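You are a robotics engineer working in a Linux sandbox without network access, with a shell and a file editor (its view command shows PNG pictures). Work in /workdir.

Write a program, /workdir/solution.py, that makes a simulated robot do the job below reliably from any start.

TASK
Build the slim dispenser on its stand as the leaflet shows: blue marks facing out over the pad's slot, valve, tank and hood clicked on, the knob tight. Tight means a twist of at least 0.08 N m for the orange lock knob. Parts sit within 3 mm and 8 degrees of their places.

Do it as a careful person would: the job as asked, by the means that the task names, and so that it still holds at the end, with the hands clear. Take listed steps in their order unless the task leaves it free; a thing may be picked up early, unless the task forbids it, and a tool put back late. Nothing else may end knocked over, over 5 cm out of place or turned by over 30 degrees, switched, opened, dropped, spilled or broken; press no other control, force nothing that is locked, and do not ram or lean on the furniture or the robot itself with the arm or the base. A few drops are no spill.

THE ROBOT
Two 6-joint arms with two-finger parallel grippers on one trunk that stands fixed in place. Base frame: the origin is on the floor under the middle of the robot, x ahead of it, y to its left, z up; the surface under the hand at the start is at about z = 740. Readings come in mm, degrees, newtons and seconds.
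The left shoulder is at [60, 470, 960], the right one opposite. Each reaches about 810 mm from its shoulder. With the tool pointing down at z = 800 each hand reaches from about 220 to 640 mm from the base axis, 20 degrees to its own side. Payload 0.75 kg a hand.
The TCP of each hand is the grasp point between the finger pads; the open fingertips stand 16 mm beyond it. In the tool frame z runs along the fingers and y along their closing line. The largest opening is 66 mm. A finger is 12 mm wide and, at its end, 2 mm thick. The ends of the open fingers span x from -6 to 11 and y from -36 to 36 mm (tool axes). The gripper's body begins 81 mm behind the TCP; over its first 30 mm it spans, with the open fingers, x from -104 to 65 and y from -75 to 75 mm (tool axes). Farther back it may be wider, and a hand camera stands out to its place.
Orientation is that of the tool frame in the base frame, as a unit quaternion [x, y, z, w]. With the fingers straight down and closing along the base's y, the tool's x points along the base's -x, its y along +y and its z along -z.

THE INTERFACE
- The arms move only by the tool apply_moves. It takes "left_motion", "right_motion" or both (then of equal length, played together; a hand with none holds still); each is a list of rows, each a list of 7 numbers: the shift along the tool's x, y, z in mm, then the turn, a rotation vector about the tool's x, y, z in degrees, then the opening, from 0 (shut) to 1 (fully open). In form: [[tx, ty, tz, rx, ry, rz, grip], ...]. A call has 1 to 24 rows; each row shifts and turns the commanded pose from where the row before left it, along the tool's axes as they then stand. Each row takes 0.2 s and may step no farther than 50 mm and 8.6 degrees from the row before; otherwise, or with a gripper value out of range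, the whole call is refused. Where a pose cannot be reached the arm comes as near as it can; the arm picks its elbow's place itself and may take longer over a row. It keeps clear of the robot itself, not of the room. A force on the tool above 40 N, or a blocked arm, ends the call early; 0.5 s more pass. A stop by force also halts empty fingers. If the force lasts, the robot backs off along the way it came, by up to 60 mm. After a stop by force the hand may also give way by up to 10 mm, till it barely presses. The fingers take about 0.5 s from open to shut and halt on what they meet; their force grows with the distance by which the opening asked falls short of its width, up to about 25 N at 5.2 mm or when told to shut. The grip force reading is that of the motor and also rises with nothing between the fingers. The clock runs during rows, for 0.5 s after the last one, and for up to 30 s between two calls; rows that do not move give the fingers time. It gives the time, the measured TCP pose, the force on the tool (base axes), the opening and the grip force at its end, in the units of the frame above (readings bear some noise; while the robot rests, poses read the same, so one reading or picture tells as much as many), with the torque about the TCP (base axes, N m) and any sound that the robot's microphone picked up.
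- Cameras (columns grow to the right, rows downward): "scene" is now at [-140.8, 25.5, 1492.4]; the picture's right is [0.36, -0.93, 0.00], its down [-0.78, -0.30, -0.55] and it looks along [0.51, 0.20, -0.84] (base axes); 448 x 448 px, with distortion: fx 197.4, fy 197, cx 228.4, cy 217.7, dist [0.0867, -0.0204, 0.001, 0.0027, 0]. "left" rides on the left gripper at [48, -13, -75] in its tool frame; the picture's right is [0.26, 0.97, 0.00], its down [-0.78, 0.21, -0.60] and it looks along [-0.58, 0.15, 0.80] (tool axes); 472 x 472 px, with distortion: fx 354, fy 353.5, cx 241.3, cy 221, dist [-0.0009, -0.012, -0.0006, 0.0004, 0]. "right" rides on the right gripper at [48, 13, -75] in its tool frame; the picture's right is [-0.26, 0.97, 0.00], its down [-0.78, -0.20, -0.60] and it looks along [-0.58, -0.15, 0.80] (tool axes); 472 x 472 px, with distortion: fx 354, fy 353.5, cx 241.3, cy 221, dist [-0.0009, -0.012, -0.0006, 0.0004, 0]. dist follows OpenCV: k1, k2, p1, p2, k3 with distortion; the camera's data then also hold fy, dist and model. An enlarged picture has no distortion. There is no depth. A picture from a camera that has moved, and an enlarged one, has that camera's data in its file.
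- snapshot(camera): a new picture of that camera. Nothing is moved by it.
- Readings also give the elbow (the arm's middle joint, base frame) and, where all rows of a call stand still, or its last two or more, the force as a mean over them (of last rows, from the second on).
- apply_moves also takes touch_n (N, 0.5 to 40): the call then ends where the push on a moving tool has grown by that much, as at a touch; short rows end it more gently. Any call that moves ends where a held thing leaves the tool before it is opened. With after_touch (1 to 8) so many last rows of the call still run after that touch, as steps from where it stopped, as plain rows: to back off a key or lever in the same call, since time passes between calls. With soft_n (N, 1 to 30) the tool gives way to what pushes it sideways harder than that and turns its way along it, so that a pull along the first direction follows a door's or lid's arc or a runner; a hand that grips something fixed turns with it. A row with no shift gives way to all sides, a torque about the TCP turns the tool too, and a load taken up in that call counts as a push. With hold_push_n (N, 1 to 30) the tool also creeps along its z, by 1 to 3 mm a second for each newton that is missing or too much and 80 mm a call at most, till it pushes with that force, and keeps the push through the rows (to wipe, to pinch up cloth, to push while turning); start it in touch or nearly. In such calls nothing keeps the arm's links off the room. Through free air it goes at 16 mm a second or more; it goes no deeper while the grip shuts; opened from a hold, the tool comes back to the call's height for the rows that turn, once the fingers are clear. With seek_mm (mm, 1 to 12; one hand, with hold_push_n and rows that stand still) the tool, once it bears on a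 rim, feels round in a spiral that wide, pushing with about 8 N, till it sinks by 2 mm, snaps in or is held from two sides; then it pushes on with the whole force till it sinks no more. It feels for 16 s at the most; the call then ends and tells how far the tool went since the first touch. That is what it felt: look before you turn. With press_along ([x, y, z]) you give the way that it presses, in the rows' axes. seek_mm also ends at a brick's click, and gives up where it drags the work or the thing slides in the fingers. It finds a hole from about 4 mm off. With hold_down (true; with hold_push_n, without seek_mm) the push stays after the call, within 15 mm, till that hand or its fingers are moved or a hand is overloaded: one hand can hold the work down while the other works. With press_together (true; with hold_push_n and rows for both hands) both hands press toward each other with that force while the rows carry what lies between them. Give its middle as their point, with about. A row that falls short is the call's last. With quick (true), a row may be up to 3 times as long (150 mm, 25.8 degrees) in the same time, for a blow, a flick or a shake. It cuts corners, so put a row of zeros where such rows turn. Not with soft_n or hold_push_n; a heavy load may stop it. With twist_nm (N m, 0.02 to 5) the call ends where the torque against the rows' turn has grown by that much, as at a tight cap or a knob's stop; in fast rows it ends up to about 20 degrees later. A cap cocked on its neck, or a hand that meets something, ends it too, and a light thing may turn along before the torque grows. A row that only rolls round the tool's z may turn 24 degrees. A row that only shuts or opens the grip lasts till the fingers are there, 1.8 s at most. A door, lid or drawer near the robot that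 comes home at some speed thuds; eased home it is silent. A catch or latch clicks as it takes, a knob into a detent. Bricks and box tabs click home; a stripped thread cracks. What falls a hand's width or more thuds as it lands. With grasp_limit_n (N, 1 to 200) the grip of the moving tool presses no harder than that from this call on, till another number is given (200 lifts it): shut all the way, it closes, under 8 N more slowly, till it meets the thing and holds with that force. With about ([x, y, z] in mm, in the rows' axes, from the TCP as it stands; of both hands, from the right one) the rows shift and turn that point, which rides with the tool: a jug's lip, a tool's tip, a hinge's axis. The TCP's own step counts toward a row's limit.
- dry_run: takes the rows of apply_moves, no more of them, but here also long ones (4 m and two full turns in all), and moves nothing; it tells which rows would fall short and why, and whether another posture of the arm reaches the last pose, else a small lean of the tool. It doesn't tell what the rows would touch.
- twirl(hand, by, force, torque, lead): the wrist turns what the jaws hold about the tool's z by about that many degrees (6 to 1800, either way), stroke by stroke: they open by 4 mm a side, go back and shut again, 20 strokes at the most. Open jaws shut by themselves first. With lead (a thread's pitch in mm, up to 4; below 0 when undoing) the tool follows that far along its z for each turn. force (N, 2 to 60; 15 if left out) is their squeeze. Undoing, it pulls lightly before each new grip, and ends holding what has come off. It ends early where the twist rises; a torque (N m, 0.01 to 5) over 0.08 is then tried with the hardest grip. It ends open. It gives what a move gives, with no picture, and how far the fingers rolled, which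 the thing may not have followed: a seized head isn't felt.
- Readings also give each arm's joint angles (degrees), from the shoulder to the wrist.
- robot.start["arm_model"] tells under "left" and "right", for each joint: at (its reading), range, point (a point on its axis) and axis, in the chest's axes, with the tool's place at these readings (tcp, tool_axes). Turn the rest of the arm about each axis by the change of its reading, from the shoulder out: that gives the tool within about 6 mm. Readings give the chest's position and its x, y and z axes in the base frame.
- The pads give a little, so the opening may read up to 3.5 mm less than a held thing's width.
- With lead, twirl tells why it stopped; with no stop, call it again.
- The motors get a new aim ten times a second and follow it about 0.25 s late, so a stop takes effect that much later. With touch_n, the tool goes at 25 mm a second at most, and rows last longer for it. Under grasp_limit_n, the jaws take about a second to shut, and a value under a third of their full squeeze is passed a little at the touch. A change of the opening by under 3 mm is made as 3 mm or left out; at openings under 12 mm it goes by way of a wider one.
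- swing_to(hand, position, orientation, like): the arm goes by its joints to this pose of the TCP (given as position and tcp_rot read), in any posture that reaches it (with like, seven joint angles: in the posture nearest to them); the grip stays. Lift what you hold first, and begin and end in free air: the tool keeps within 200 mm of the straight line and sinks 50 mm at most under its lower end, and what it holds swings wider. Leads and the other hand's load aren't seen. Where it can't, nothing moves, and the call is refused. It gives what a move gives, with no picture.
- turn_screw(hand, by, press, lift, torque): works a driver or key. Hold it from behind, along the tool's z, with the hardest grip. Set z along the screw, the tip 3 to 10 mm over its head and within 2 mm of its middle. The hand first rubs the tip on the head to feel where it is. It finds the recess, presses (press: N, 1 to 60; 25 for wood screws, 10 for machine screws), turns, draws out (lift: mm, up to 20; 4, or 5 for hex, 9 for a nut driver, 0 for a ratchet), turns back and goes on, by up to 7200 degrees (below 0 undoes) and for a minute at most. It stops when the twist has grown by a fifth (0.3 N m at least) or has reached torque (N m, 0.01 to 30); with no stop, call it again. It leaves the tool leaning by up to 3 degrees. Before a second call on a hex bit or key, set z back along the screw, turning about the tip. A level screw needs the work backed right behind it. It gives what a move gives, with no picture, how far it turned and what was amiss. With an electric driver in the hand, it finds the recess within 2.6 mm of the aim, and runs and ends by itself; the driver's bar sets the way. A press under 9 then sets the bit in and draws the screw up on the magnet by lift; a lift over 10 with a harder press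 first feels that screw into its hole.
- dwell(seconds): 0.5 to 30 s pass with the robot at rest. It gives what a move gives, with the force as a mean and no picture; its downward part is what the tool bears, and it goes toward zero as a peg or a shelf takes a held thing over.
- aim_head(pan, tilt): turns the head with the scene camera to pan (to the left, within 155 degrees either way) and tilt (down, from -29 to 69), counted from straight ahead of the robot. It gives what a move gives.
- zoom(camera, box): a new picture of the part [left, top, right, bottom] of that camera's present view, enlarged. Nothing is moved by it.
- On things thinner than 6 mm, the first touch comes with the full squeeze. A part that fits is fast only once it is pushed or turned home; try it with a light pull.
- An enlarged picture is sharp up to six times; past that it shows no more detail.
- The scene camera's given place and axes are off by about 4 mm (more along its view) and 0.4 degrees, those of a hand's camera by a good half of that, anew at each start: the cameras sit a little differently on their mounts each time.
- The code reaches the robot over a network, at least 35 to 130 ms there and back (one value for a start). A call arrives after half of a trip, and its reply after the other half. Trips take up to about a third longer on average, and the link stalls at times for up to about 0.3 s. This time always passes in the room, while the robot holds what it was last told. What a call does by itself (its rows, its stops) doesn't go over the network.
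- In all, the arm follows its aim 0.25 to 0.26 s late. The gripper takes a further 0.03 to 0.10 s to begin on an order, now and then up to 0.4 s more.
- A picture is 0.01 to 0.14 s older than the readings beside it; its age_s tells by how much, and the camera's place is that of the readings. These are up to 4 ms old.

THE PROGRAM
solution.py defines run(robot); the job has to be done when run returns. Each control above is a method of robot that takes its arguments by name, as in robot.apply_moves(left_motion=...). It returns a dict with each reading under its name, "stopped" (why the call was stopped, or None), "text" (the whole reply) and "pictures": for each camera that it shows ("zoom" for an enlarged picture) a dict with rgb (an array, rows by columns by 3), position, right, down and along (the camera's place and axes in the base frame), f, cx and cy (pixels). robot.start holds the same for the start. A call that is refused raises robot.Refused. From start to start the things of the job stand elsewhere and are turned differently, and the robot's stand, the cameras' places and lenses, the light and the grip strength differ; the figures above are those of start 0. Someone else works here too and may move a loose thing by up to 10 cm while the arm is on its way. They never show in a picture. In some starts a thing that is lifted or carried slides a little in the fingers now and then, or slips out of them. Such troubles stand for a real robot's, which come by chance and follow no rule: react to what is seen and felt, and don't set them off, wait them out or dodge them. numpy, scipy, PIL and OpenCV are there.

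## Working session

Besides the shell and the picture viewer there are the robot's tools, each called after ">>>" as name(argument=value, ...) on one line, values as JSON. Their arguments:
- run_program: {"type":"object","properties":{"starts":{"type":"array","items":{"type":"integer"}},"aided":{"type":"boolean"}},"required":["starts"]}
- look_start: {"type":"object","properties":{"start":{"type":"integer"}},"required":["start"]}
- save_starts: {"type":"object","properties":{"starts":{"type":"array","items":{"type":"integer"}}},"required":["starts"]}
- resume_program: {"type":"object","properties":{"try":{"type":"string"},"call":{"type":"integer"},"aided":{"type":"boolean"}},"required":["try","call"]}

Start 0 reads:
t: 0.0
left_position: [260.1, 127.7, 1079.2]
left_tcp_rot: [0.001, 1.0, 0.008, -0.004]
left_wrist_force: [0.3, -0.3, -1.3]
left_moment: [-0.02, -0.02, -0.01]
left_grip_width: 65.9
left_finger_force: 0.1
left_joint angles: [59.7, 8.2, 0.0, 76.0, 0.0, 96.9, 59.6]
left_elbow: [111.0, 382.1, 1247.9]
right_position: [275.2, -88.5, 1080.7]
right_tcp_rot: [-0.003, 1.0, -0.01, -0.005]
right_wrist_force: [-0.4, 0.0, -0.7]
right_moment: [0.01, -0.01, 0.0]
right_grip_width: 65.9
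right_finger_force: 0.0
right_joint angles: [60.6, 17.5, 0.0, 62.4, 0.1, 101.3, 60.2]
right_elbow: [132.0, -342.1, 1228.0]
chest position: [-0.0, 0.1, 959.9]
chest axes: [[1.0, 0.0, 0.0], [0.0, 1.0, 0.0], [0.0, 0.0, 1.0]]
head pan, tilt: [21.0, 56.8]
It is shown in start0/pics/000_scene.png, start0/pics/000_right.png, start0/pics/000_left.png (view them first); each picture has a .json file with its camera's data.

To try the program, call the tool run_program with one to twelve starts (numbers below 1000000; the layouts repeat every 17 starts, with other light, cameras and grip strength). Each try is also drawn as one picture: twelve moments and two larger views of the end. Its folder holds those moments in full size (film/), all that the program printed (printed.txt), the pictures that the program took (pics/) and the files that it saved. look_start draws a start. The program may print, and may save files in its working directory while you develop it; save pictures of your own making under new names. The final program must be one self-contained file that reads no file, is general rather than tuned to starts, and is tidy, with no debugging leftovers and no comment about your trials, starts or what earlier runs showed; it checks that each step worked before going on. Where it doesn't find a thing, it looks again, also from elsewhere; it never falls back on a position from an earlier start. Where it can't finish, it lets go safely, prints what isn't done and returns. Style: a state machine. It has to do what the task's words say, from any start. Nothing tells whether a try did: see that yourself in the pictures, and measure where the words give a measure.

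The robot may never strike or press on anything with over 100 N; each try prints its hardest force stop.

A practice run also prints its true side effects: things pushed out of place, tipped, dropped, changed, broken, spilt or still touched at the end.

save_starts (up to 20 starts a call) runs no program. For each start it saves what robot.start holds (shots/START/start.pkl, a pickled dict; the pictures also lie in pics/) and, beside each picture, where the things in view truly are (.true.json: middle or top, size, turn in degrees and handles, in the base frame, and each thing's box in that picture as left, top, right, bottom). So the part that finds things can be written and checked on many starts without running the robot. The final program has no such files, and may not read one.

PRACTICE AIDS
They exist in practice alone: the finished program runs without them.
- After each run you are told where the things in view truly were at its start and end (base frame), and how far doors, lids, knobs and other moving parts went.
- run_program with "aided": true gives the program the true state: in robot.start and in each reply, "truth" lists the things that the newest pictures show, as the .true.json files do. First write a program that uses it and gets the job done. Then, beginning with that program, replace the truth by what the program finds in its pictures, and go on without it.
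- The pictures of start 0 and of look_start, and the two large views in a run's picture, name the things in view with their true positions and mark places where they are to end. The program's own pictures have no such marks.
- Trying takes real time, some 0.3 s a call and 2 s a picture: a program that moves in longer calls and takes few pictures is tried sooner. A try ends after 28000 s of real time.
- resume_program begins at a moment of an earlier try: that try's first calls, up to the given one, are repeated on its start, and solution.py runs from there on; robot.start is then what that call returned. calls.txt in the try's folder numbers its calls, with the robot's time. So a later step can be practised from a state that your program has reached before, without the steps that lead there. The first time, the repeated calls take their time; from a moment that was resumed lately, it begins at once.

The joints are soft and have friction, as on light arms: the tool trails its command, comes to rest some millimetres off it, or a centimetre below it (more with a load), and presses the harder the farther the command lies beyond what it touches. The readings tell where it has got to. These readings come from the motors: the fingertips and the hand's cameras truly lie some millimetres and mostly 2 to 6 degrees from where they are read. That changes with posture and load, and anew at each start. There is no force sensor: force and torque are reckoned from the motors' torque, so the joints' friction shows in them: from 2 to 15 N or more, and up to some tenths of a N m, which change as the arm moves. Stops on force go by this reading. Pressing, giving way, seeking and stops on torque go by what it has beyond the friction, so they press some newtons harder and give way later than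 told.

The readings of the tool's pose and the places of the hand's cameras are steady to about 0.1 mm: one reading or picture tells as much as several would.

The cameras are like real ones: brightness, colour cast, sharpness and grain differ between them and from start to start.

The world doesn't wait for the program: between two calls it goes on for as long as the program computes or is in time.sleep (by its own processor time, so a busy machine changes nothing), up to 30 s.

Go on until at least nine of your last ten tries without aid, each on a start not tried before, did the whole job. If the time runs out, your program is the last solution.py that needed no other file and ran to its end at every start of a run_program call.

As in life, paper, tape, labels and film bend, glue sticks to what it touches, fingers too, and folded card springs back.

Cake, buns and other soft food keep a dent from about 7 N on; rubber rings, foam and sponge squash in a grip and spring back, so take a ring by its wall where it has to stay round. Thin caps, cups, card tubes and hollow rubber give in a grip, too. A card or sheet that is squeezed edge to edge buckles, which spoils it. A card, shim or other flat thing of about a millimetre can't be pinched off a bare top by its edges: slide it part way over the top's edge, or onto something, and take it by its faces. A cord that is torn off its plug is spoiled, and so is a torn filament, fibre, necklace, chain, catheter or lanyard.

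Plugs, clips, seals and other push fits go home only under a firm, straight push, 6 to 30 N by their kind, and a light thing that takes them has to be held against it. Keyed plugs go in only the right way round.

```bash
cd /workdir; ls -laR . | head -50; cat start0/pics/*.json; python3 -V; nproc; free -g
```

```text
.:
total 16
drwxr-xr-x  4 agent agent 4096 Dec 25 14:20 .
drwxr-xr-x 22 root  root  4096 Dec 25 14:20 ..
drwxr-xr-x  2 agent agent 4096 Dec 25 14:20 pics
drwxr-xr-x  3 agent agent 4096 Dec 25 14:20 start0

./pics:
total 8
drwxr-xr-x 2 agent agent 4096 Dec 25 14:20 .
drwxr-xr-x 4 agent agent 4096 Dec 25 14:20 ..

./start0:
total 12
drwxr-xr-x 3 agent agent 4096 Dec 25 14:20 .
drwxr-xr-x 4 agent agent 4096 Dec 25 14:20 ..
drwxr-xr-x 2 agent agent 4096 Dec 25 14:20 pics

./start0/pics:
total 872
drwxr-xr-x 2 agent agent   4096 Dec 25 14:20 .
drwxr-xr-x 3 agent agent   4096 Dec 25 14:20 ..
-rw-r--r-- 1 agent agent    275 Jan  1  1970 000_left.json
-rw-r--r-- 1 agent agent 321471 Jan  1  1970 000_left.png
-rw-r--r-- 1 agent agent    274 Jan  1  1970 000_right.json
-rw-r--r-- 1 agent agent 286868 Jan  1  1970 000_right.png
-rw-r--r-- 1 agent agent    270 Jan  1  1970 000_scene.json
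-rw-r--r-- 1 agent agent 257507 Jan  1  1970 000_scene.png
{"position": [212.4, 113.7, 1154.8], "right": [-0.2549, 0.9668, 0.0169], "down": [0.7809, 0.1955, 0.5933], "along": [0.5703, 0.1644, -0.8048], "f": 354.0, "cx": 241.3, "cy": 221.0, "fy": 353.5, "dist": [-0.0009, -0.012, -0.0006, 0.0004, 0], "model": "radial", "age_s": 0.047}{"position": [229.5, -74.9, 1155.8], "right": [0.2499, 0.968, -0.021], "down": [0.783, -0.1892, 0.5926], "along": [0.5697, -0.1644, -0.8052], "f": 354.0, "cx": 241.3, "cy": 221.0, "fy": 353.5, "dist": [-0.0009, -0.012, -0.0006, 0.0004, 0], "model": "radial", "age_s": 0.032}{"position": [-140.8, 25.5, 1492.4], "right": [0.3586, -0.9335, 0.0], "down": [-0.7807, -0.3, -0.5482], "along": [0.5117, 0.1966, -0.8364], "f": 197.4, "cx": 228.4, "cy": 217.7, "fy": 197.0, "dist": [0.0867, -0.0204, 0.001, 0.0027, 0], "model": "radial", "age_s": 0.052}Python 3.13.15
2
               total        used        free      shared  buff/cache   available
Mem:               3           0           3           0           0           3
Swap:              0           0           0
```

View /workdir/start0/pics/000_scene.png

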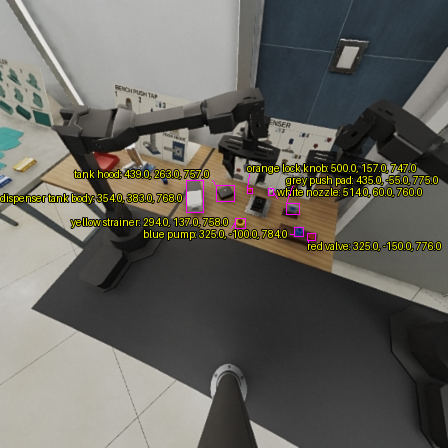

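View /workdir/start0/pics/000_right.png

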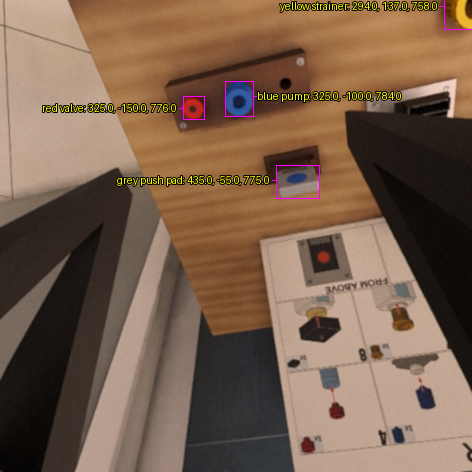

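View /workdir/start0/pics/000_left.png

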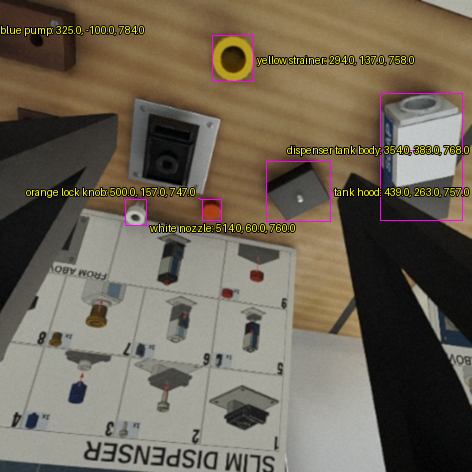

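>>> save_starts(starts=[0,1,2,3,4,5,6,7,8,9,10,11,12,13,14,15,16])

```text
shots/0: start.pkl, pics/000_scene.true.json, pics/000_right.true.json, pics/000_left.true.json
shots/1: start.pkl, pics/000_scene.true.json, pics/000_right.true.json, pics/000_left.true.json
shots/2: start.pkl, pics/000_scene.true.json, pics/000_right.true.json, pics/000_left.true.json
shots/3: start.pkl, pics/000_scene.true.json, pics/000_right.true.json, pics/000_left.true.json
shots/4: start.pkl, pics/000_scene.true.json, pics/000_right.true.json, pics/000_left.true.json
shots/5: start.pkl, pics/000_scene.true.json, pics/000_right.true.json, pics/000_left.true.json
shots/6: start.pkl, pics/000_scene.true.json, pics/000_right.true.json, pics/000_left.true.json
shots/7: start.pkl, pics/000_scene.true.json, pics/000_right.true.json, pics/000_left.true.json
shots/8: start.pkl, pics/000_scene.true.json, pics/000_right.true.json, pics/000_left.true.json
shots/9: start.pkl, pics/000_scene.true.json, pics/000_right.true.json, pics/000_left.true.json
shots/10: start.pkl, pics/000_scene.true.json, pics/000_right.true.json, pics/000_left.true.json
shots/11: start.pkl, pics/000_scene.true.json, pics/000_right.true.json, pics/000_left.true.json
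shots/12: start.pkl, pics/000_scene.true.json, pics/000_right.true.json, pics/000_left.true.json
shots/13: start.pkl, pics/000_scene.true.json, pics/000_right.true.json, pics/000_left.true.json
shots/14: start.pkl, pics/000_scene.true.json, pics/000_right.true.json, pics/000_left.true.json
shots/15: start.pkl, pics/000_scene.true.json, pics/000_right.true.json, pics/000_left.true.json
shots/16: start.pkl, pics/000_scene.true.json, pics/000_right.true.json, pics/000_left.true.json
```

```bash
cd /workdir; ls shots shots/0 shots/0/pics; cat shots/0/pics/*.true.json; python3 -c "
import pickle
d=pickle.load(open('shots/0/start.pkl','rb'))
for k,v in d.items():
    if k=='pictures':
        for c,p in v.items(): print(c,{a:(b if a!='rgb' else b.shape) for a,b in p.items()})
    else: print(k,':',v)
"; pip list 2>/dev/null
```

```text
shots:
0
1
10
11
12
13
14
15
16
2
3
4
5
6
7
8
9

shots/0:
pics
start.pkl

shots/0/pics:
000_left.json
000_left.png
000_left.true.json
000_right.json
000_right.png
000_right.true.json
000_scene.json
000_scene.png
000_scene.true.json
{"time_s": 0.0, "things": [{"name": "white nozzle", "centre": [514.0, 60.0, 760.0], "size": [24.0, 24.0, 40.0], "yaw": 84.0, "tilt": 0, "foot_top_z": [740.0, 780.0], "box": [125, 199, 146, 225]}, {"name": "blue pump", "centre": [325.0, -100.0, 784.0], "size": [28.0, 28.0, 36.0], "yaw": -90.0, "tilt": 0, "foot_top_z": [766.0, 802.0], "box": [-12, 15, -3, 43]}, {"name": "grey push pad", "centre": [435.0, -55.0, 775.0], "size": [46.0, 14.0, 63.0], "yaw": -90.0, "tilt": 0, "foot_top_z": [744.0, 807.0]}, {"name": "yellow strainer", "centre": [294.0, 137.0, 758.0], "size": [41.0, 41.0, 37.0], "yaw": -11.0, "tilt": 0, "foot_top_z": [740.0, 777.0], "box": [212, 35, 253, 81]}, {"name": "red valve", "centre": [325.0, -150.0,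 776.0], "size": [22.0, 22.0, 19.0], "yaw": -90.0, "tilt": 0, "foot_top_z": [766.0, 785.0]}, {"name": "dispenser tank body", "centre": [354.0, 383.0, 768.0], "size": [56.0, 66.0, 152.0], "yaw": -151.0, "tilt": 90, "foot_top_z": [740.0, 796.0], "box": [380, 93, 462, 220]}, {"name": "tank hood", "centre": [439.0, 263.0, 757.0], "size": [56.0, 66.0, 34.0], "yaw": 47.0, "tilt": 0, "foot_top_z": [740.0, 774.0], "box": [266, 161, 330, 221]}, {"name": "orange lock knob", "centre": [500.0, 157.0, 747.0], "size": [27.0, 27.0, 14.0], "yaw": 177.0, "tilt": 0, "foot_top_z": [740.0, 754.0], "box": [202, 199, 221, 220]}]}{"time_s": 0.0, "things": [{"name": "white nozzle", "centre": [514.0, 60.0, 760.0], "size": [24.0, 24.0, 40.0], "yaw": 84.0, "tilt": 0, "foot_top_z": [740.0, 780.0]}, {"name": "blue pump", "centre": [325.0, -100.0, 784.0], "size": [28.0, 28.0, 36.0], "yaw": -90.0, "tilt": 0, "foot_top_z": [766.0, 802.0], "box": [225, 81, 253, 116]}, {"name": "grey push pad", "centre": [435.0, -55.0, 775.0], "size": [46.0, 14.0, 63.0], "yaw": -90.0, "tilt": 0, "foot_top_z": [744.0, 807.0], "box": [276, 165, 319, 198]}, {"name": "yellow strainer", "centre": [294.0, 137.0, 758.0], "size": [41.0, 41.0, 37.0], "yaw": -11.0, "tilt": 0, "foot_top_z": [740.0, 777.0], "box": [444, -23, 495, 29]}, {"name": "red valve", "centre": [325.0, -150.0, 776.0], "size": [22.0, 22.0, 19.0], "yaw": -90.0, "tilt": 0, "foot_top_z": [766.0, 785.0], "box": [183, 96, 204, 119]}, {"name": "dispenser tank body", "centre": [354.0, 383.0, 768.0], "size": [56.0, 66.0, 152.0], "yaw": -151.0, "tilt": 90, "foot_top_z": [740.0, 796.0]}, {"name": "tank hood", "centre": [439.0, 263.0, 757.0], "size": [56.0, 66.0, 34.0], "yaw": 47.0, "tilt": 0, "foot_top_z": [740.0, 774.0]}, {"name": "orange lock knob", "centre": [500.0, 157.0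, 747.0], "size": [27.0, 27.0, 14.0], "yaw": 177.0, "tilt": 0, "foot_top_z": [740.0, 754.0]}]}{"time_s": 0.0, "things": [{"name": "white nozzle", "centre": [514.0, 60.0, 760.0], "size": [24.0, 24.0, 40.0], "yaw": 84.0, "tilt": 0, "foot_top_z": [740.0, 780.0], "box": [268, 188, 273, 195]}, {"name": "blue pump", "centre": [325.0, -100.0, 784.0], "size": [28.0, 28.0, 36.0], "yaw": -90.0, "tilt": 0, "foot_top_z": [766.0, 802.0], "box": [294, 227, 303, 236]}, {"name": "grey push pad", "centre": [435.0, -55.0, 775.0], "size": [46.0, 14.0, 63.0], "yaw": -90.0, "tilt": 0, "foot_top_z": [744.0, 807.0], "box": [286, 203, 299, 214]}, {"name": "yellow strainer", "centre": [294.0, 137.0, 758.0], "size": [41.0, 41.0, 37.0], "yaw": -11.0, "tilt": 0, "foot_top_z": [740.0, 777.0], "box": [235, 218, 245, 228]}, {"name": "red valve", "centre": [325.0, -150.0, 776.0], "size": [22.0, 22.0, 19.0], "yaw": -90.0, "tilt": 0, "foot_top_z": [766.0, 785.0], "box": [307, 233, 315, 240]}, {"name": "dispenser tank body", "centre": [354.0, 383.0, 768.0], "size": [56.0, 66.0, 152.0], "yaw": -151.0, "tilt": 90, "foot_top_z": [740.0, 796.0], "box": [186, 180, 203, 212]}, {"name": "tank hood", "centre": [439.0, 263.0, 757.0], "size": [56.0, 66.0, 34.0], "yaw": 47.0, "tilt": 0, "foot_top_z": [740.0, 774.0], "box": [216, 185, 234, 201]}, {"name": "orange lock knob", "centre": [500.0, 157.0, 747.0], "size": [27.0, 27.0, 14.0], "yaw": 177.0, "tilt": 0, "foot_top_z": [740.0, 754.0], "box": [247, 188, 252, 193]}]}stopped : None
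text : t: 0.0
left_position: [260.1, 127.7, 1079.2]
left_tcp_rot: [0.001, 1.0, 0.008, -0.004]
left_wrist_force: [0.3, -0.3, -1.3]
left_moment: [-0.02, -0.02, -0.01]
left_grip_width: 65.9
left_finger_force: 0.1
left_joint angles: [59.7, 8.2, 0.0, 76.0, 0.0, 96.9, 59.6]
left_elbow: [111.0, 382.1, 1247.9]
right_position: [275.2, -88.5, 1080.7]
right_tcp_rot: [-0.003, 1.0, -0.01, -0.005]
right_wrist_force: [-0.4, 0.0, -0.7]
right_moment: [0.01, -0.01, 0.0]
right_grip_width: 65.9
right_finger_force: 0.0
right_joint angles: [60.6, 17.5, 0.0, 62.4, 0.1, 101.3, 60.2]
right_elbow: [132.0, -342.1, 1228.0]
chest position: [-0.0, 0.1, 959.9]
chest axes: [[1.0, 0.0, 0.0], [0.0, 1.0, 0.0], [0.0, 0.0, 1.0]]
head pan, tilt: [21.0, 56.8]
t : 0.0
left_position : [260.1, 127.7, 1079.2]
left_tcp_rot : [0.001, 1.0, 0.008, -0.004]
left_wrist_force : [0.3, -0.3, -1.3]
left_moment : [-0.02, -0.02, -0.01]
left_grip_width : 65.9
left_finger_force : 0.1
left_joint angles : [59.7, 8.2, 0.0, 76.0, 0.0, 96.9, 59.6]
left_elbow : [111.0, 382.1, 1247.9]
right_position : [275.2, -88.5, 1080.7]
right_tcp_rot : [-0.003, 1.0, -0.01, -0.005]
right_wrist_force : [-0.4, 0.0, -0.7]
right_moment : [0.01, -0.01, 0.0]
right_grip_width : 65.9
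right_finger_force : 0.0
right_joint angles : [60.6, 17.5, 0.0, 62.4, 0.1, 101.3, 60.2]
right_elbow : [132.0, -342.1, 1228.0]
chest position : [-0.0, 0.1, 959.9]
chest axes : [[1.0, 0.0, 0.0], [0.0, 1.0, 0.0], [0.0, 0.0, 1.0]]
head pan, tilt : [21.0, 56.8]
scene {'position': array([-140.8,   25.5, 1492.4]), 'right': array([ 0.3586, -0.9335,  0.    ]), 'down': array([-0.7807, -0.3   , -0.5482]), 'along': array([ 0.5117,  0.1966, -0.8364]), 'f': 197.4, 'cx': 228.4, 'cy': 217.7, 'fy': 197.0, 'dist': array([ 0.0867, -0.0204,  0.001 ,  0.0027,  0.    ]), 'model': 'radial', 'age_s': 0.052, 'rgb': (448, 448, 3)}
right {'position': array([ 229.5,  -74.9, 1155.8]), 'right': array([ 0.2499,  0.968 , -0.021 ]), 'down': array([ 0.783 , -0.1892,  0.5926]), 'along': array([ 0.5697, -0.1644, -0.8052]), 'f': 354.0, 'cx': 241.3, 'cy': 221.0, 'fy': 353.5, 'dist': array([-0.0009, -0.012 , -0.0006,  0.0004,  0.    ]), 'model': 'radial', 'age_s': 0.032, 'rgb': (472, 472, 3)}
left {'position': array([ 212.4,  113.7, 1154.8]), 'right': array([-0.2549,  0.9668,  0.0169]), 'down': array([0.7809, 0.1955, 0.5933]), 'along': array([ 0.5703,  0.1644, -0.8048]), 'f': 354.0, 'cx': 241.3, 'cy': 221.0, 'fy': 353.5, 'dist': array([-0.0009, -0.012 , -0.0006,  0.0004,  0.    ]), 'model': 'radial', 'age_s': 0.047, 'rgb': (472, 472, 3)}
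arm_model : {'left': {'at': [59.68, 8.18, 0.0, 76.01, 0.04, 96.86, 59.56], 'range': [[-175.0, 175.0], [-104.0, 70.0], [0.0, 0.0], [2.0, 178.0], [-175.0, 175.0], [-105.0, 126.0], [-175.0, 175.0]], 'point': [[60.0, 470.0, -48.0], [60.0, 470.0, 0.0], [60.0, 470.0, 0.0], [111.3, 382.3, 288.5], [211.8, 210.5, 308.7], [262.0, 124.6, 318.8], [260.9, 126.2, 214.1]], 'axis': [[0.0, 0.0, -1.0], [0.8632, 0.5048, 0.0], [0.0, 0.0, 0.0], [0.8632, 0.5048, 0.0], [-0.5022, 0.8588, -0.1012], [0.8633, 0.5047, -0.0007], [0.0099, -0.0154, 0.9998]], 'slides': [False, False, False, False, False, False, False], 'tcp': [260.1, 127.7, 119.1], 'tool_axes': [[-1.0, 0.0013, 0.0091], [0.0015, 0.9999, 0.0154], [-0.0091, 0.0154, -0.9998]]}, 'right': {'at': [60.56, 17.53, 0.0, 62.44, 0.06, 101.31, 60.17], 'range': [[-175.0, 175.0], [-104.0, 70.0], [0.0, 0.0], [2.0, 178.0], [-175.0, 175.0], [-105.0, 126.0], [-175.0, 175.0]], 'point': [[60.0, -470.0, -48.1], [60.0, -470.0, 0.0], [60.0, -470.0, 0.0], [132.3, -341.9, 268.1], [229.1, -170.4, 303.0], [277.5, -84.6, 320.4], [276.3, -86.6, 215.7]], 'axis': [[0.0, 0.0, 1.0], [-0.8708, 0.4916, 0.0], [0.0, 0.0, 0.0], [-0.8708, 0.4916, 0.0], [0.4841, 0.8575, 0.1743], [-0.8709, 0.4914, 0.001], [-0.0118, -0.0189, -0.9998]], 'slides': [False, False, False, False, False, False, False], 'tcp': [275.3, -88.4, 120.7], 'tool_axes': [[-0.9999, -0.006, 0.0111], [-0.0062, 0.9998, -0.0189], [-0.011, -0.0189, -0.9998]]}}
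```

```bash
cd /workdir; python3 -c "
import json,glob,pickle
for s in range(17):
    th={}
    for f in glob.glob(f'shots/{s}/pics/*.true.json'):
        for t in json.load(open(f))['things']: th[t['name']]=t
    d=pickle.load(open(f'shots/{s}/start.pkl','rb'))
    print('---',s,d['left_position'],d['right_position'],d['head pan, tilt'],d['pictures']['scene']['position'])
    for n,t in sorted(th.items()): print('  ',n,t['centre'],t['size'],t['yaw'],t['tilt'],t['foot_top_z'])
"
python3 -c "
from PIL import Image
for cam in ['scene','left','right']:
    W=Image.new('RGB',(472*4,472*3))
    for s in range(12):
        W.paste(Image.open(f'shots/{s}/pics/000_{cam}.png'),((s%4)*472,(s//4)*472))
    W.save(f'/tmp/m_{cam}.png')
"; python3 -c "import cv2,scipy,numpy,PIL;print(cv2.__version__,scipy.__version__,numpy.__version__,PIL.__version__)"; python3 -c "import matplotlib; print(matplotlib.__version__)"; which gcc
```

```text
--- 0 [260.1, 127.7, 1079.2] [275.2, -88.5, 1080.7] [21.0, 56.8] [-140.8   25.5 1492.4]
   blue pump [325.0, -100.0, 784.0] [28.0, 28.0, 36.0] -90.0 0 [766.0, 802.0]
   dispenser tank body [354.0, 383.0, 768.0] [56.0, 66.0, 152.0] -151.0 90 [740.0, 796.0]
   grey push pad [435.0, -55.0, 775.0] [46.0, 14.0, 63.0] -90.0 0 [744.0, 807.0]
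   orange lock knob [500.0, 157.0, 747.0] [27.0, 27.0, 14.0] 177.0 0 [740.0, 754.0]
   red valve [325.0, -150.0, 776.0] [22.0, 22.0, 19.0] -90.0 0 [766.0, 785.0]
   tank hood [439.0, 263.0, 757.0] [56.0, 66.0, 34.0] 47.0 0 [740.0, 774.0]
   white nozzle [514.0, 60.0, 760.0] [24.0, 24.0, 40.0] 84.0 0 [740.0, 780.0]
   yellow strainer [294.0, 137.0, 758.0] [41.0, 41.0, 37.0] -11.0 0 [740.0, 777.0]
--- 1 [341.5, 90.1, 1037.6] [336.2, -248.4, 1088.5] [-4.8, 58.1] [-137.8   -5.9 1490.8]
   blue pump [425.0, -200.0, 784.0] [28.0, 28.0, 36.0] -90.0 0 [766.0, 802.0]
   dispenser leaflet [695.0, 61.0, 873.0] [420.0, 193.0, 265.0] -88.0 0 [740.0, 1005.0]
   dispenser tank body [422.0, 249.0, 768.0] [56.0, 66.0, 152.0] 97.0 90 [740.0, 796.0]
   grey push pad [535.0, -155.0, 775.0] [46.0, 14.0, 63.0] -90.0 0 [744.0, 807.0]
   orange lock knob [393.0, 126.0, 747.0] [27.0, 27.0, 14.0] -116.0 0 [740.0, 754.0]
   red valve [425.0, -250.0, 776.0] [22.0, 22.0, 19.0] -90.0 0 [766.0, 785.0]
   tank hood [537.0, 294.0, 757.0] [56.0, 66.0, 34.0] 67.0 0 [740.0, 774.0]
   white nozzle [345.0, -232.0, 760.0] [24.0, 24.0, 40.0] 177.0 0 [740.0, 780.0]
   yellow strainer [549.0, -77.0, 758.0] [41.0, 41.0, 37.0] -44.0 0 [740.0, 777.0]
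--- 2 [363.6, 207.5, 1042.0] [330.8, -123.0, 1052.6] [11.6, 44.4] [-126.    16.6 1509. ]
   blue cartridge [450.0, 520.0, 772.0] [31.0, 31.0, 63.0] -90.0 0 [740.0, 803.0]
   blue pump [375.0, -150.0, 784.0] [28.0, 28.0, 36.0] -90.0 0 [766.0, 802.0]
   dispenser leaflet [695.0, 39.0, 873.0] [420.0, 193.0, 265.0] -90.0 0 [740.0, 1005.0]
   dispenser tank body [491.0, 191.0, 768.0] [56.0, 66.0, 152.0] 64.0 90 [740.0, 796.0]
   grey push pad [485.0, -105.0, 775.0] [46.0, 14.0, 63.0] -90.0 0 [744.0, 807.0]
   orange lock knob [370.0, 107.0, 747.0] [27.0, 27.0, 14.0] 50.0 0 [740.0, 754.0]
   red valve [375.0, -200.0, 776.0] [22.0, 22.0, 19.0] -90.0 0 [766.0, 785.0]
   tank hood [577.0, 357.0, 757.0] [56.0, 66.0, 34.0] -77.0 0 [740.0, 774.0]
   white nozzle [371.0, 28.0, 760.0] [24.0, 24.0, 40.0] 140.0 0 [740.0, 780.0]
   yellow strainer [548.0, -35.0, 758.0] [41.0, 41.0, 37.0] 92.0 0 [740.0, 777.0]
--- 3 [328.6, 130.1, 1038.5] [363.4, -205.1, 1034.2] [-1.9, 42.2] [-117.7   -3.  1507.9]
   blue pump [425.0, -200.0, 784.0] [28.0, 28.0, 36.0] -90.0 0 [766.0, 802.0]
   dispenser leaflet [703.0, 81.0, 873.0] [420.0, 193.0, 265.0] -83.0 0 [740.0, 1005.0]
   dispenser tank body [376.0, 305.0, 768.0] [56.0, 66.0, 152.0] -2.0 90 [740.0, 796.0]
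   grey push pad [535.0, -155.0, 775.0] [46.0, 14.0, 63.0] -90.0 0 [744.0, 807.0]
   orange lock knob [357.0, 119.0, 747.0] [27.0, 27.0, 14.0] 76.0 0 [740.0, 754.0]
   red valve [425.0, -250.0, 776.0] [22.0, 22.0, 19.0] -90.0 0 [766.0, 785.0]
   tank hood [507.0, 302.0, 757.0] [56.0, 66.0, 34.0] 7.0 0 [740.0, 774.0]
   white nozzle [583.0, -214.0, 760.0] [24.0, 24.0, 40.0] 34.0 0 [740.0, 780.0]
   yellow strainer [414.0, -81.0, 758.0] [41.0, 41.0, 37.0] 160.0 0 [740.0, 777.0]
--- 4 [339.6, 96.6, 1039.0] [355.6, -219.5, 1067.1] [4.8, 58.0] [-137.7    5.7 1490.8]
   blue pump [325.0, -100.0, 784.0] [28.0, 28.0, 36.0] -90.0 0 [766.0, 802.0]
   dispenser leaflet [639.0, 90.0, 873.0] [420.0, 193.0, 265.0] -90.0 0 [740.0, 1005.0]
   dispenser tank body [340.0, 264.0, 768.0] [56.0, 66.0, 152.0] 67.0 90 [740.0, 796.0]
   grey push pad [435.0, -55.0, 775.0] [46.0, 14.0, 63.0] -90.0 0 [744.0, 807.0]
   orange lock knob [465.0, 206.0, 747.0] [27.0, 27.0, 14.0] -160.0 0 [740.0, 754.0]
   red valve [325.0, -150.0, 776.0] [22.0, 22.0, 19.0] -90.0 0 [766.0, 785.0]
   tank hood [306.0, 119.0, 757.0] [56.0, 66.0, 34.0] 44.0 0 [740.0, 774.0]
   white nozzle [330.0, -211.0, 760.0] [24.0, 24.0, 40.0] 49.0 0 [740.0, 780.0]
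   yellow strainer [293.0, 27.0, 758.0] [41.0, 41.0, 37.0] -18.0 0 [740.0, 777.0]
--- 5 [343.2, 85.1, 1015.6] [306.9, -176.6, 1076.7] [10.5, 59.1] [-139.9   12.4 1489.5]
   blue pump [425.0, -200.0, 784.0] [28.0, 28.0, 36.0] -90.0 0 [766.0, 802.0]
   dispenser leaflet [700.0, 9.0, 873.0] [420.0, 193.0, 265.0] -95.0 0 [740.0, 1005.0]
   dispenser tank body [387.0, 56.0, 768.0] [56.0, 66.0, 152.0] -179.0 90 [740.0, 796.0]
   grey push pad [535.0, -155.0, 775.0] [46.0, 14.0, 63.0] -90.0 0 [744.0, 807.0]
   orange lock knob [513.0, 101.0, 747.0] [27.0, 27.0, 14.0] 19.0 0 [740.0, 754.0]
   red valve [425.0, -250.0, 776.0] [22.0, 22.0, 19.0] -90.0 0 [766.0, 785.0]
   tank hood [405.0, 367.0, 757.0] [56.0, 66.0, 34.0] 54.0 0 [740.0, 774.0]
   white nozzle [510.0, -241.0, 760.0] [24.0, 24.0, 40.0] 144.0 0 [740.0, 780.0]
   yellow strainer [701.0, 289.0, 758.0] [41.0, 41.0, 37.0] 122.0 0 [740.0, 777.0]
--- 6 [355.4, 219.7, 1052.3] [340.8, -88.7, 1017.6] [10.0, 62.7] [-143.9   11.1 1485.5]
   blue pump [325.0, -100.0, 784.0] [28.0, 28.0, 36.0] -90.0 0 [766.0, 802.0]
   dispenser leaflet [639.0, 90.0, 873.0] [420.0, 193.0, 265.0] -90.0 0 [740.0, 1005.0]
   dispenser tank body [282.0, 368.0, 768.0] [56.0, 66.0, 152.0] 73.0 90 [740.0, 796.0]
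   grey push pad [435.0, -55.0, 775.0] [46.0, 14.0, 63.0] -90.0 0 [744.0, 807.0]
   orange lock knob [321.0, 37.0, 747.0] [27.0, 27.0, 14.0] -151.0 0 [740.0, 754.0]
   red valve [325.0, -150.0, 776.0] [22.0, 22.0, 19.0] -90.0 0 [766.0, 785.0]
   tank hood [336.0, 216.0, 757.0] [56.0, 66.0, 34.0] -122.0 0 [740.0, 774.0]
   white nozzle [253.0, 210.0, 760.0] [24.0, 24.0, 40.0] -94.0 0 [740.0, 780.0]
   yellow strainer [500.0, 15.0, 758.0] [41.0, 41.0, 37.0] 102.0 0 [740.0, 777.0]
--- 7 [356.6, 218.8, 1041.6] [341.3, -82.8, 967.5] [13.7, 57.4] [-138.8   16.7 1491.6]
   blue pump [375.0, -50.0, 784.0] [28.0, 28.0, 36.0] -90.0 0 [766.0, 802.0]
   dispenser leaflet [657.0, 170.0, 873.0] [420.0, 193.0, 265.0] -92.0 0 [740.0, 1005.0]
   dispenser tank body [367.0, 116.0, 768.0] [56.0, 66.0, 152.0] -81.0 90 [740.0, 796.0]
   grey push pad [485.0, -5.0, 775.0] [46.0, 14.0, 63.0] -90.0 0 [744.0, 807.0]
   orange lock knob [290.0, 260.0, 747.0] [27.0, 27.0, 14.0] -54.0 0 [740.0, 754.0]
   red valve [375.0, -100.0, 776.0] [22.0, 22.0, 19.0] -90.0 0 [766.0, 785.0]
   tank hood [349.0, 324.0, 757.0] [56.0, 66.0, 34.0] -92.0 0 [740.0, 774.0]
   white nozzle [455.0, -85.0, 760.0] [24.0, 24.0, 40.0] 122.0 0 [740.0, 780.0]
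   yellow strainer [508.0, 449.0, 758.0] [41.0, 41.0, 37.0] -174.0 0 [740.0, 777.0]
--- 8 [274.6, 92.4, 1069.8] [260.0, -128.2, 1087.9] [6.0, 63.1] [-143.8    6.7 1485. ]
   blue pump [325.0, -100.0, 784.0] [28.0, 28.0, 36.0] -90.0 0 [766.0, 802.0]
   dispenser leaflet [628.0, 104.0, 873.0] [420.0, 193.0, 265.0] -88.0 0 [740.0, 1005.0]
   dispenser tank body [292.0, 76.0, 768.0] [56.0, 66.0, 152.0] -15.0 90 [740.0, 796.0]
   grey push pad [435.0, -55.0, 775.0] [46.0, 14.0, 63.0] -90.0 0 [744.0, 807.0]
   orange lock knob [400.0, 227.0, 747.0] [27.0, 27.0, 14.0] -161.0 0 [740.0, 754.0]
   red valve [325.0, -150.0, 776.0] [22.0, 22.0, 19.0] -90.0 0 [766.0, 785.0]
   tank hood [461.0, 192.0, 757.0] [56.0, 66.0, 34.0] -180.0 0 [740.0, 774.0]
   white nozzle [282.0, -152.0, 760.0] [24.0, 24.0, 40.0] -146.0 0 [740.0, 780.0]
   yellow strainer [302.0, 195.0, 758.0] [41.0, 41.0, 37.0] 159.0 0 [740.0, 777.0]
--- 9 [332.5, 119.3, 1005.5] [361.1, -210.5, 1026.7] [-1.5, 53.7] [-132.9   -1.9 1496.2]
   blue pump [375.0, -150.0, 784.0] [28.0, 28.0, 36.0] -90.0 0 [766.0, 802.0]
   dispenser leaflet [654.0, -47.0, 873.0] [420.0, 193.0, 265.0] -88.0 0 [740.0, 1005.0]
   dispenser tank body [320.0, 21.0, 768.0] [56.0, 66.0, 152.0] -67.0 90 [740.0, 796.0]
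   grey push pad [485.0, -105.0, 775.0] [46.0, 14.0, 63.0] -90.0 0 [744.0, 807.0]
   orange lock knob [347.0, 181.0, 747.0] [27.0, 27.0, 14.0] 20.0 0 [740.0, 754.0]
   red valve [375.0, -200.0, 776.0] [22.0, 22.0, 19.0] -90.0 0 [766.0, 785.0]
   tank hood [427.0, 175.0, 757.0] [56.0, 66.0, 34.0] 107.0 0 [740.0, 774.0]
   white nozzle [439.0, -43.0, 760.0] [24.0, 24.0, 40.0] -172.0 0 [740.0, 780.0]
   yellow strainer [313.0, -133.0, 758.0] [41.0, 41.0, 37.0] -160.0 0 [740.0, 777.0]
--- 10 [335.8, 110.6, 1004.5] [358.4, -213.3, 1036.7] [9.6, 60.3] [-141.    11.1 1488.1]
   blue cartridge [400.0, 470.0, 772.0] [31.0, 31.0, 63.0] -90.0 0 [740.0, 803.0]
   blue pump [325.0, -200.0, 784.0] [28.0, 28.0, 36.0] -90.0 0 [766.0, 802.0]
   dispenser leaflet [621.0, -13.0, 873.0] [420.0, 193.0, 265.0] -90.0 0 [740.0, 1005.0]
   dispenser tank body [429.0, 86.0, 768.0] [56.0, 66.0, 152.0] 3.0 90 [740.0, 796.0]
   grey push pad [435.0, -155.0, 775.0] [46.0, 14.0, 63.0] -90.0 0 [744.0, 807.0]
   orange lock knob [320.0, 105.0, 747.0] [27.0, 27.0, 14.0] 150.0 0 [740.0, 754.0]
   red valve [325.0, -250.0, 776.0] [22.0, 22.0, 19.0] -90.0 0 [766.0, 785.0]
   tank hood [327.0, 317.0, 757.0] [56.0, 66.0, 34.0] -164.0 0 [740.0, 774.0]
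   white nozzle [342.0, -18.0, 749.0] [24.0, 24.0, 40.0] -72.0 74 [730.0, 768.0]
   yellow strainer [303.0, -2.0, 758.0] [41.0, 41.0, 37.0] -166.0 0 [740.0, 777.0]
--- 11 [286.3, 36.6, 1047.0] [344.0, -237.6, 1071.2] [-1.7, 49.2] [-128.4   -2.4 1502.3]
   blue pump [375.0, -250.0, 784.0] [28.0, 28.0, 36.0] -90.0 0 [766.0, 802.0]
   dispenser tank body [341.0, 50.0, 768.0] [56.0, 66.0, 152.0] -78.0 90 [740.0, 796.0]
   grey push pad [485.0, -205.0, 775.0] [46.0, 14.0, 63.0] -90.0 0 [744.0, 807.0]
   orange lock knob [477.0, 91.0, 747.0] [27.0, 27.0, 14.0] -106.0 0 [740.0, 754.0]
   red valve [375.0, -300.0, 776.0] [22.0, 22.0, 19.0] -90.0 0 [766.0, 785.0]
   tank hood [573.0, 224.0, 757.0] [56.0, 66.0, 34.0] 52.0 0 [740.0, 774.0]
   white nozzle [545.0, -143.0, 760.0] [24.0, 24.0, 40.0] 88.0 0 [740.0, 780.0]
   yellow strainer [405.0, -155.0, 758.0] [41.0, 41.0, 37.0] -65.0 0 [740.0, 777.0]
--- 12 [357.8, 215.8, 992.7] [267.5, -110.0, 1071.9] [5.9, 48.1] [-127.9    8.2 1503.8]
   blue cartridge [450.0, 570.0, 772.0] [31.0, 31.0, 63.0] -90.0 0 [740.0, 803.0]
   blue pump [375.0, -100.0, 784.0] [28.0, 28.0, 36.0] -90.0 0 [766.0, 802.0]
   dispenser leaflet [695.0, 79.0, 873.0] [420.0, 193.0, 265.0] -89.0 0 [740.0, 1005.0]
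   dispenser tank body [467.0, 187.0, 768.0] [56.0, 66.0, 152.0] 12.0 90 [740.0, 796.0]
   grey push pad [485.0, -55.0, 775.0] [46.0, 14.0, 63.0] -90.0 0 [744.0, 807.0]
   orange lock knob [448.0, 282.0, 747.0] [27.0, 27.0, 14.0] -150.0 0 [740.0, 754.0]
   red valve [375.0, -150.0, 776.0] [22.0, 22.0, 19.0] -90.0 0 [766.0, 785.0]
   tank hood [325.0, 230.0, 757.0] [56.0, 66.0, 34.0] -51.0 0 [740.0, 774.0]
   white nozzle [385.0, 29.0, 760.0] [24.0, 24.0, 40.0] -54.0 0 [740.0, 780.0]
   yellow strainer [293.0, 82.0, 758.0] [41.0, 41.0, 37.0] -106.0 0 [740.0, 777.0]
--- 13 [278.9, 75.5, 1056.7] [311.2, -168.5, 1078.8] [-1.8, 51.3] [-130.5   -2.4 1499.5]
   blue pump [375.0, -250.0, 784.0] [28.0, 28.0, 36.0] -90.0 0 [766.0, 802.0]
   dispenser tank body [509.0, 171.0, 768.0] [56.0, 66.0, 152.0] -54.0 90 [740.0, 796.0]
   grey push pad [485.0, -205.0, 775.0] [46.0, 14.0, 63.0] -90.0 0 [744.0, 807.0]
   orange lock knob [496.0, 45.0, 747.0] [27.0, 27.0, 14.0] 81.0 0 [740.0, 754.0]
   red valve [375.0, -300.0, 776.0] [22.0, 22.0, 19.0] -90.0 0 [766.0, 785.0]
   tank hood [324.0, 209.0, 757.0] [56.0, 66.0, 34.0] 133.0 0 [740.0, 774.0]
   white nozzle [401.0, 98.0, 760.0] [24.0, 24.0, 40.0] 37.0 0 [740.0, 780.0]
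   yellow strainer [327.0, 112.0, 758.0] [41.0, 41.0, 37.0] 143.0 0 [740.0, 777.0]
--- 14 [349.2, 230.4, 1009.1] [332.0, -117.2, 992.0] [-0.3, 55.6] [-1.3480e+02 -4.0000e-01  1.4939e+03]
   blue cartridge [450.0, 520.0, 772.0] [31.0, 31.0, 63.0] -90.0 0 [740.0, 803.0]
   blue pump [375.0, -150.0, 784.0] [28.0, 28.0, 36.0] -90.0 0 [766.0, 802.0]
   dispenser leaflet [689.0, 40.0, 873.0] [420.0, 193.0, 265.0] -90.0 0 [740.0, 1005.0]
   dispenser tank body [501.0, 142.0, 768.0] [56.0, 66.0, 152.0] 159.0 90 [740.0, 796.0]
   grey push pad [485.0, -105.0, 775.0] [46.0, 14.0, 63.0] -90.0 0 [744.0, 807.0]
   orange lock knob [480.0, 260.0, 747.0] [27.0, 27.0, 14.0] 73.0 0 [740.0, 754.0]
   red valve [375.0, -200.0, 776.0] [22.0, 22.0, 19.0] -90.0 0 [766.0, 785.0]
   tank hood [426.0, 355.0, 757.0] [56.0, 66.0, 34.0] 118.0 0 [740.0, 774.0]
   white nozzle [383.0, 85.0, 760.0] [24.0, 24.0, 40.0] -67.0 0 [740.0, 780.0]
   yellow strainer [376.0, 188.0, 758.0] [41.0, 41.0, 37.0] 66.0 0 [740.0, 777.0]
--- 15 [329.7, 129.0, 1006.7] [317.4, -155.8, 1061.9] [1.2, 52.4] [-131.6    1.5 1498. ]
   blue pump [375.0, -150.0, 784.0] [28.0, 28.0, 36.0] -90.0 0 [766.0, 802.0]
   dispenser leaflet [668.0, -1.0, 873.0] [420.0, 193.0, 265.0] -86.0 0 [740.0, 1005.0]
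   dispenser tank body [332.0, 41.0, 768.0] [56.0, 66.0, 152.0] 60.0 90 [740.0, 796.0]
   grey push pad [485.0, -105.0, 775.0] [46.0, 14.0, 63.0] -90.0 0 [744.0, 807.0]
   orange lock knob [453.0, 245.0, 747.0] [27.0, 27.0, 14.0] -69.0 0 [740.0, 754.0]
   red valve [375.0, -200.0, 776.0] [22.0, 22.0, 19.0] -90.0 0 [766.0, 785.0]
   tank hood [663.0, 275.0, 757.0] [56.0, 66.0, 34.0] 18.0 0 [740.0, 774.0]
   white nozzle [420.0, -96.0, 760.0] [24.0, 24.0, 40.0] 105.0 0 [740.0, 780.0]
   yellow strainer [370.0, 196.0, 758.0] [41.0, 41.0, 37.0] -91.0 0 [740.0, 777.0]
--- 16 [338.8, 101.0, 1007.6] [316.4, -157.7, 1027.3] [-5.0, 47.7] [-127.4   -7.1 1504.4]
   blue pump [375.0, -150.0, 784.0] [28.0, 28.0, 36.0] -90.0 0 [766.0, 802.0]
   dispenser leaflet [659.0, 33.0, 873.0] [420.0, 193.0, 265.0] -98.0 0 [740.0, 1005.0]
   dispenser tank body [341.0, 92.0, 768.0] [56.0, 66.0, 152.0] -71.0 90 [740.0, 796.0]
   grey push pad [485.0, -105.0, 775.0] [46.0, 14.0, 63.0] -90.0 0 [744.0, 807.0]
   orange lock knob [448.0, 133.0, 747.0] [27.0, 27.0, 14.0] 141.0 0 [740.0, 754.0]
   red valve [375.0, -200.0, 776.0] [22.0, 22.0, 19.0] -90.0 0 [766.0, 785.0]
   tank hood [587.0, 337.0, 757.0] [56.0, 66.0, 34.0] 4.0 0 [740.0, 774.0]
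   white nozzle [315.0, -231.0, 760.0] [24.0, 24.0, 40.0] -178.0 0 [740.0, 780.0]
   yellow strainer [386.0, 269.0, 758.0] [41.0, 41.0, 37.0] 108.0 0 [740.0, 777.0]
4.12.0 1.16.1 2.3.5 12.3.0Traceback (most recent call last):
  File "<string>", line 1, in <module>
    import matplotlib; print(matplotlib.__version__)
    ^^^^^^^^^^^^^^^^^
ModuleNotFoundError: No module named 'matplotlib'
which: no gcc in (/usr/local/sbin:/usr/local/bin:/usr/sbin:/usr/bin:/sbin:/bin)
```

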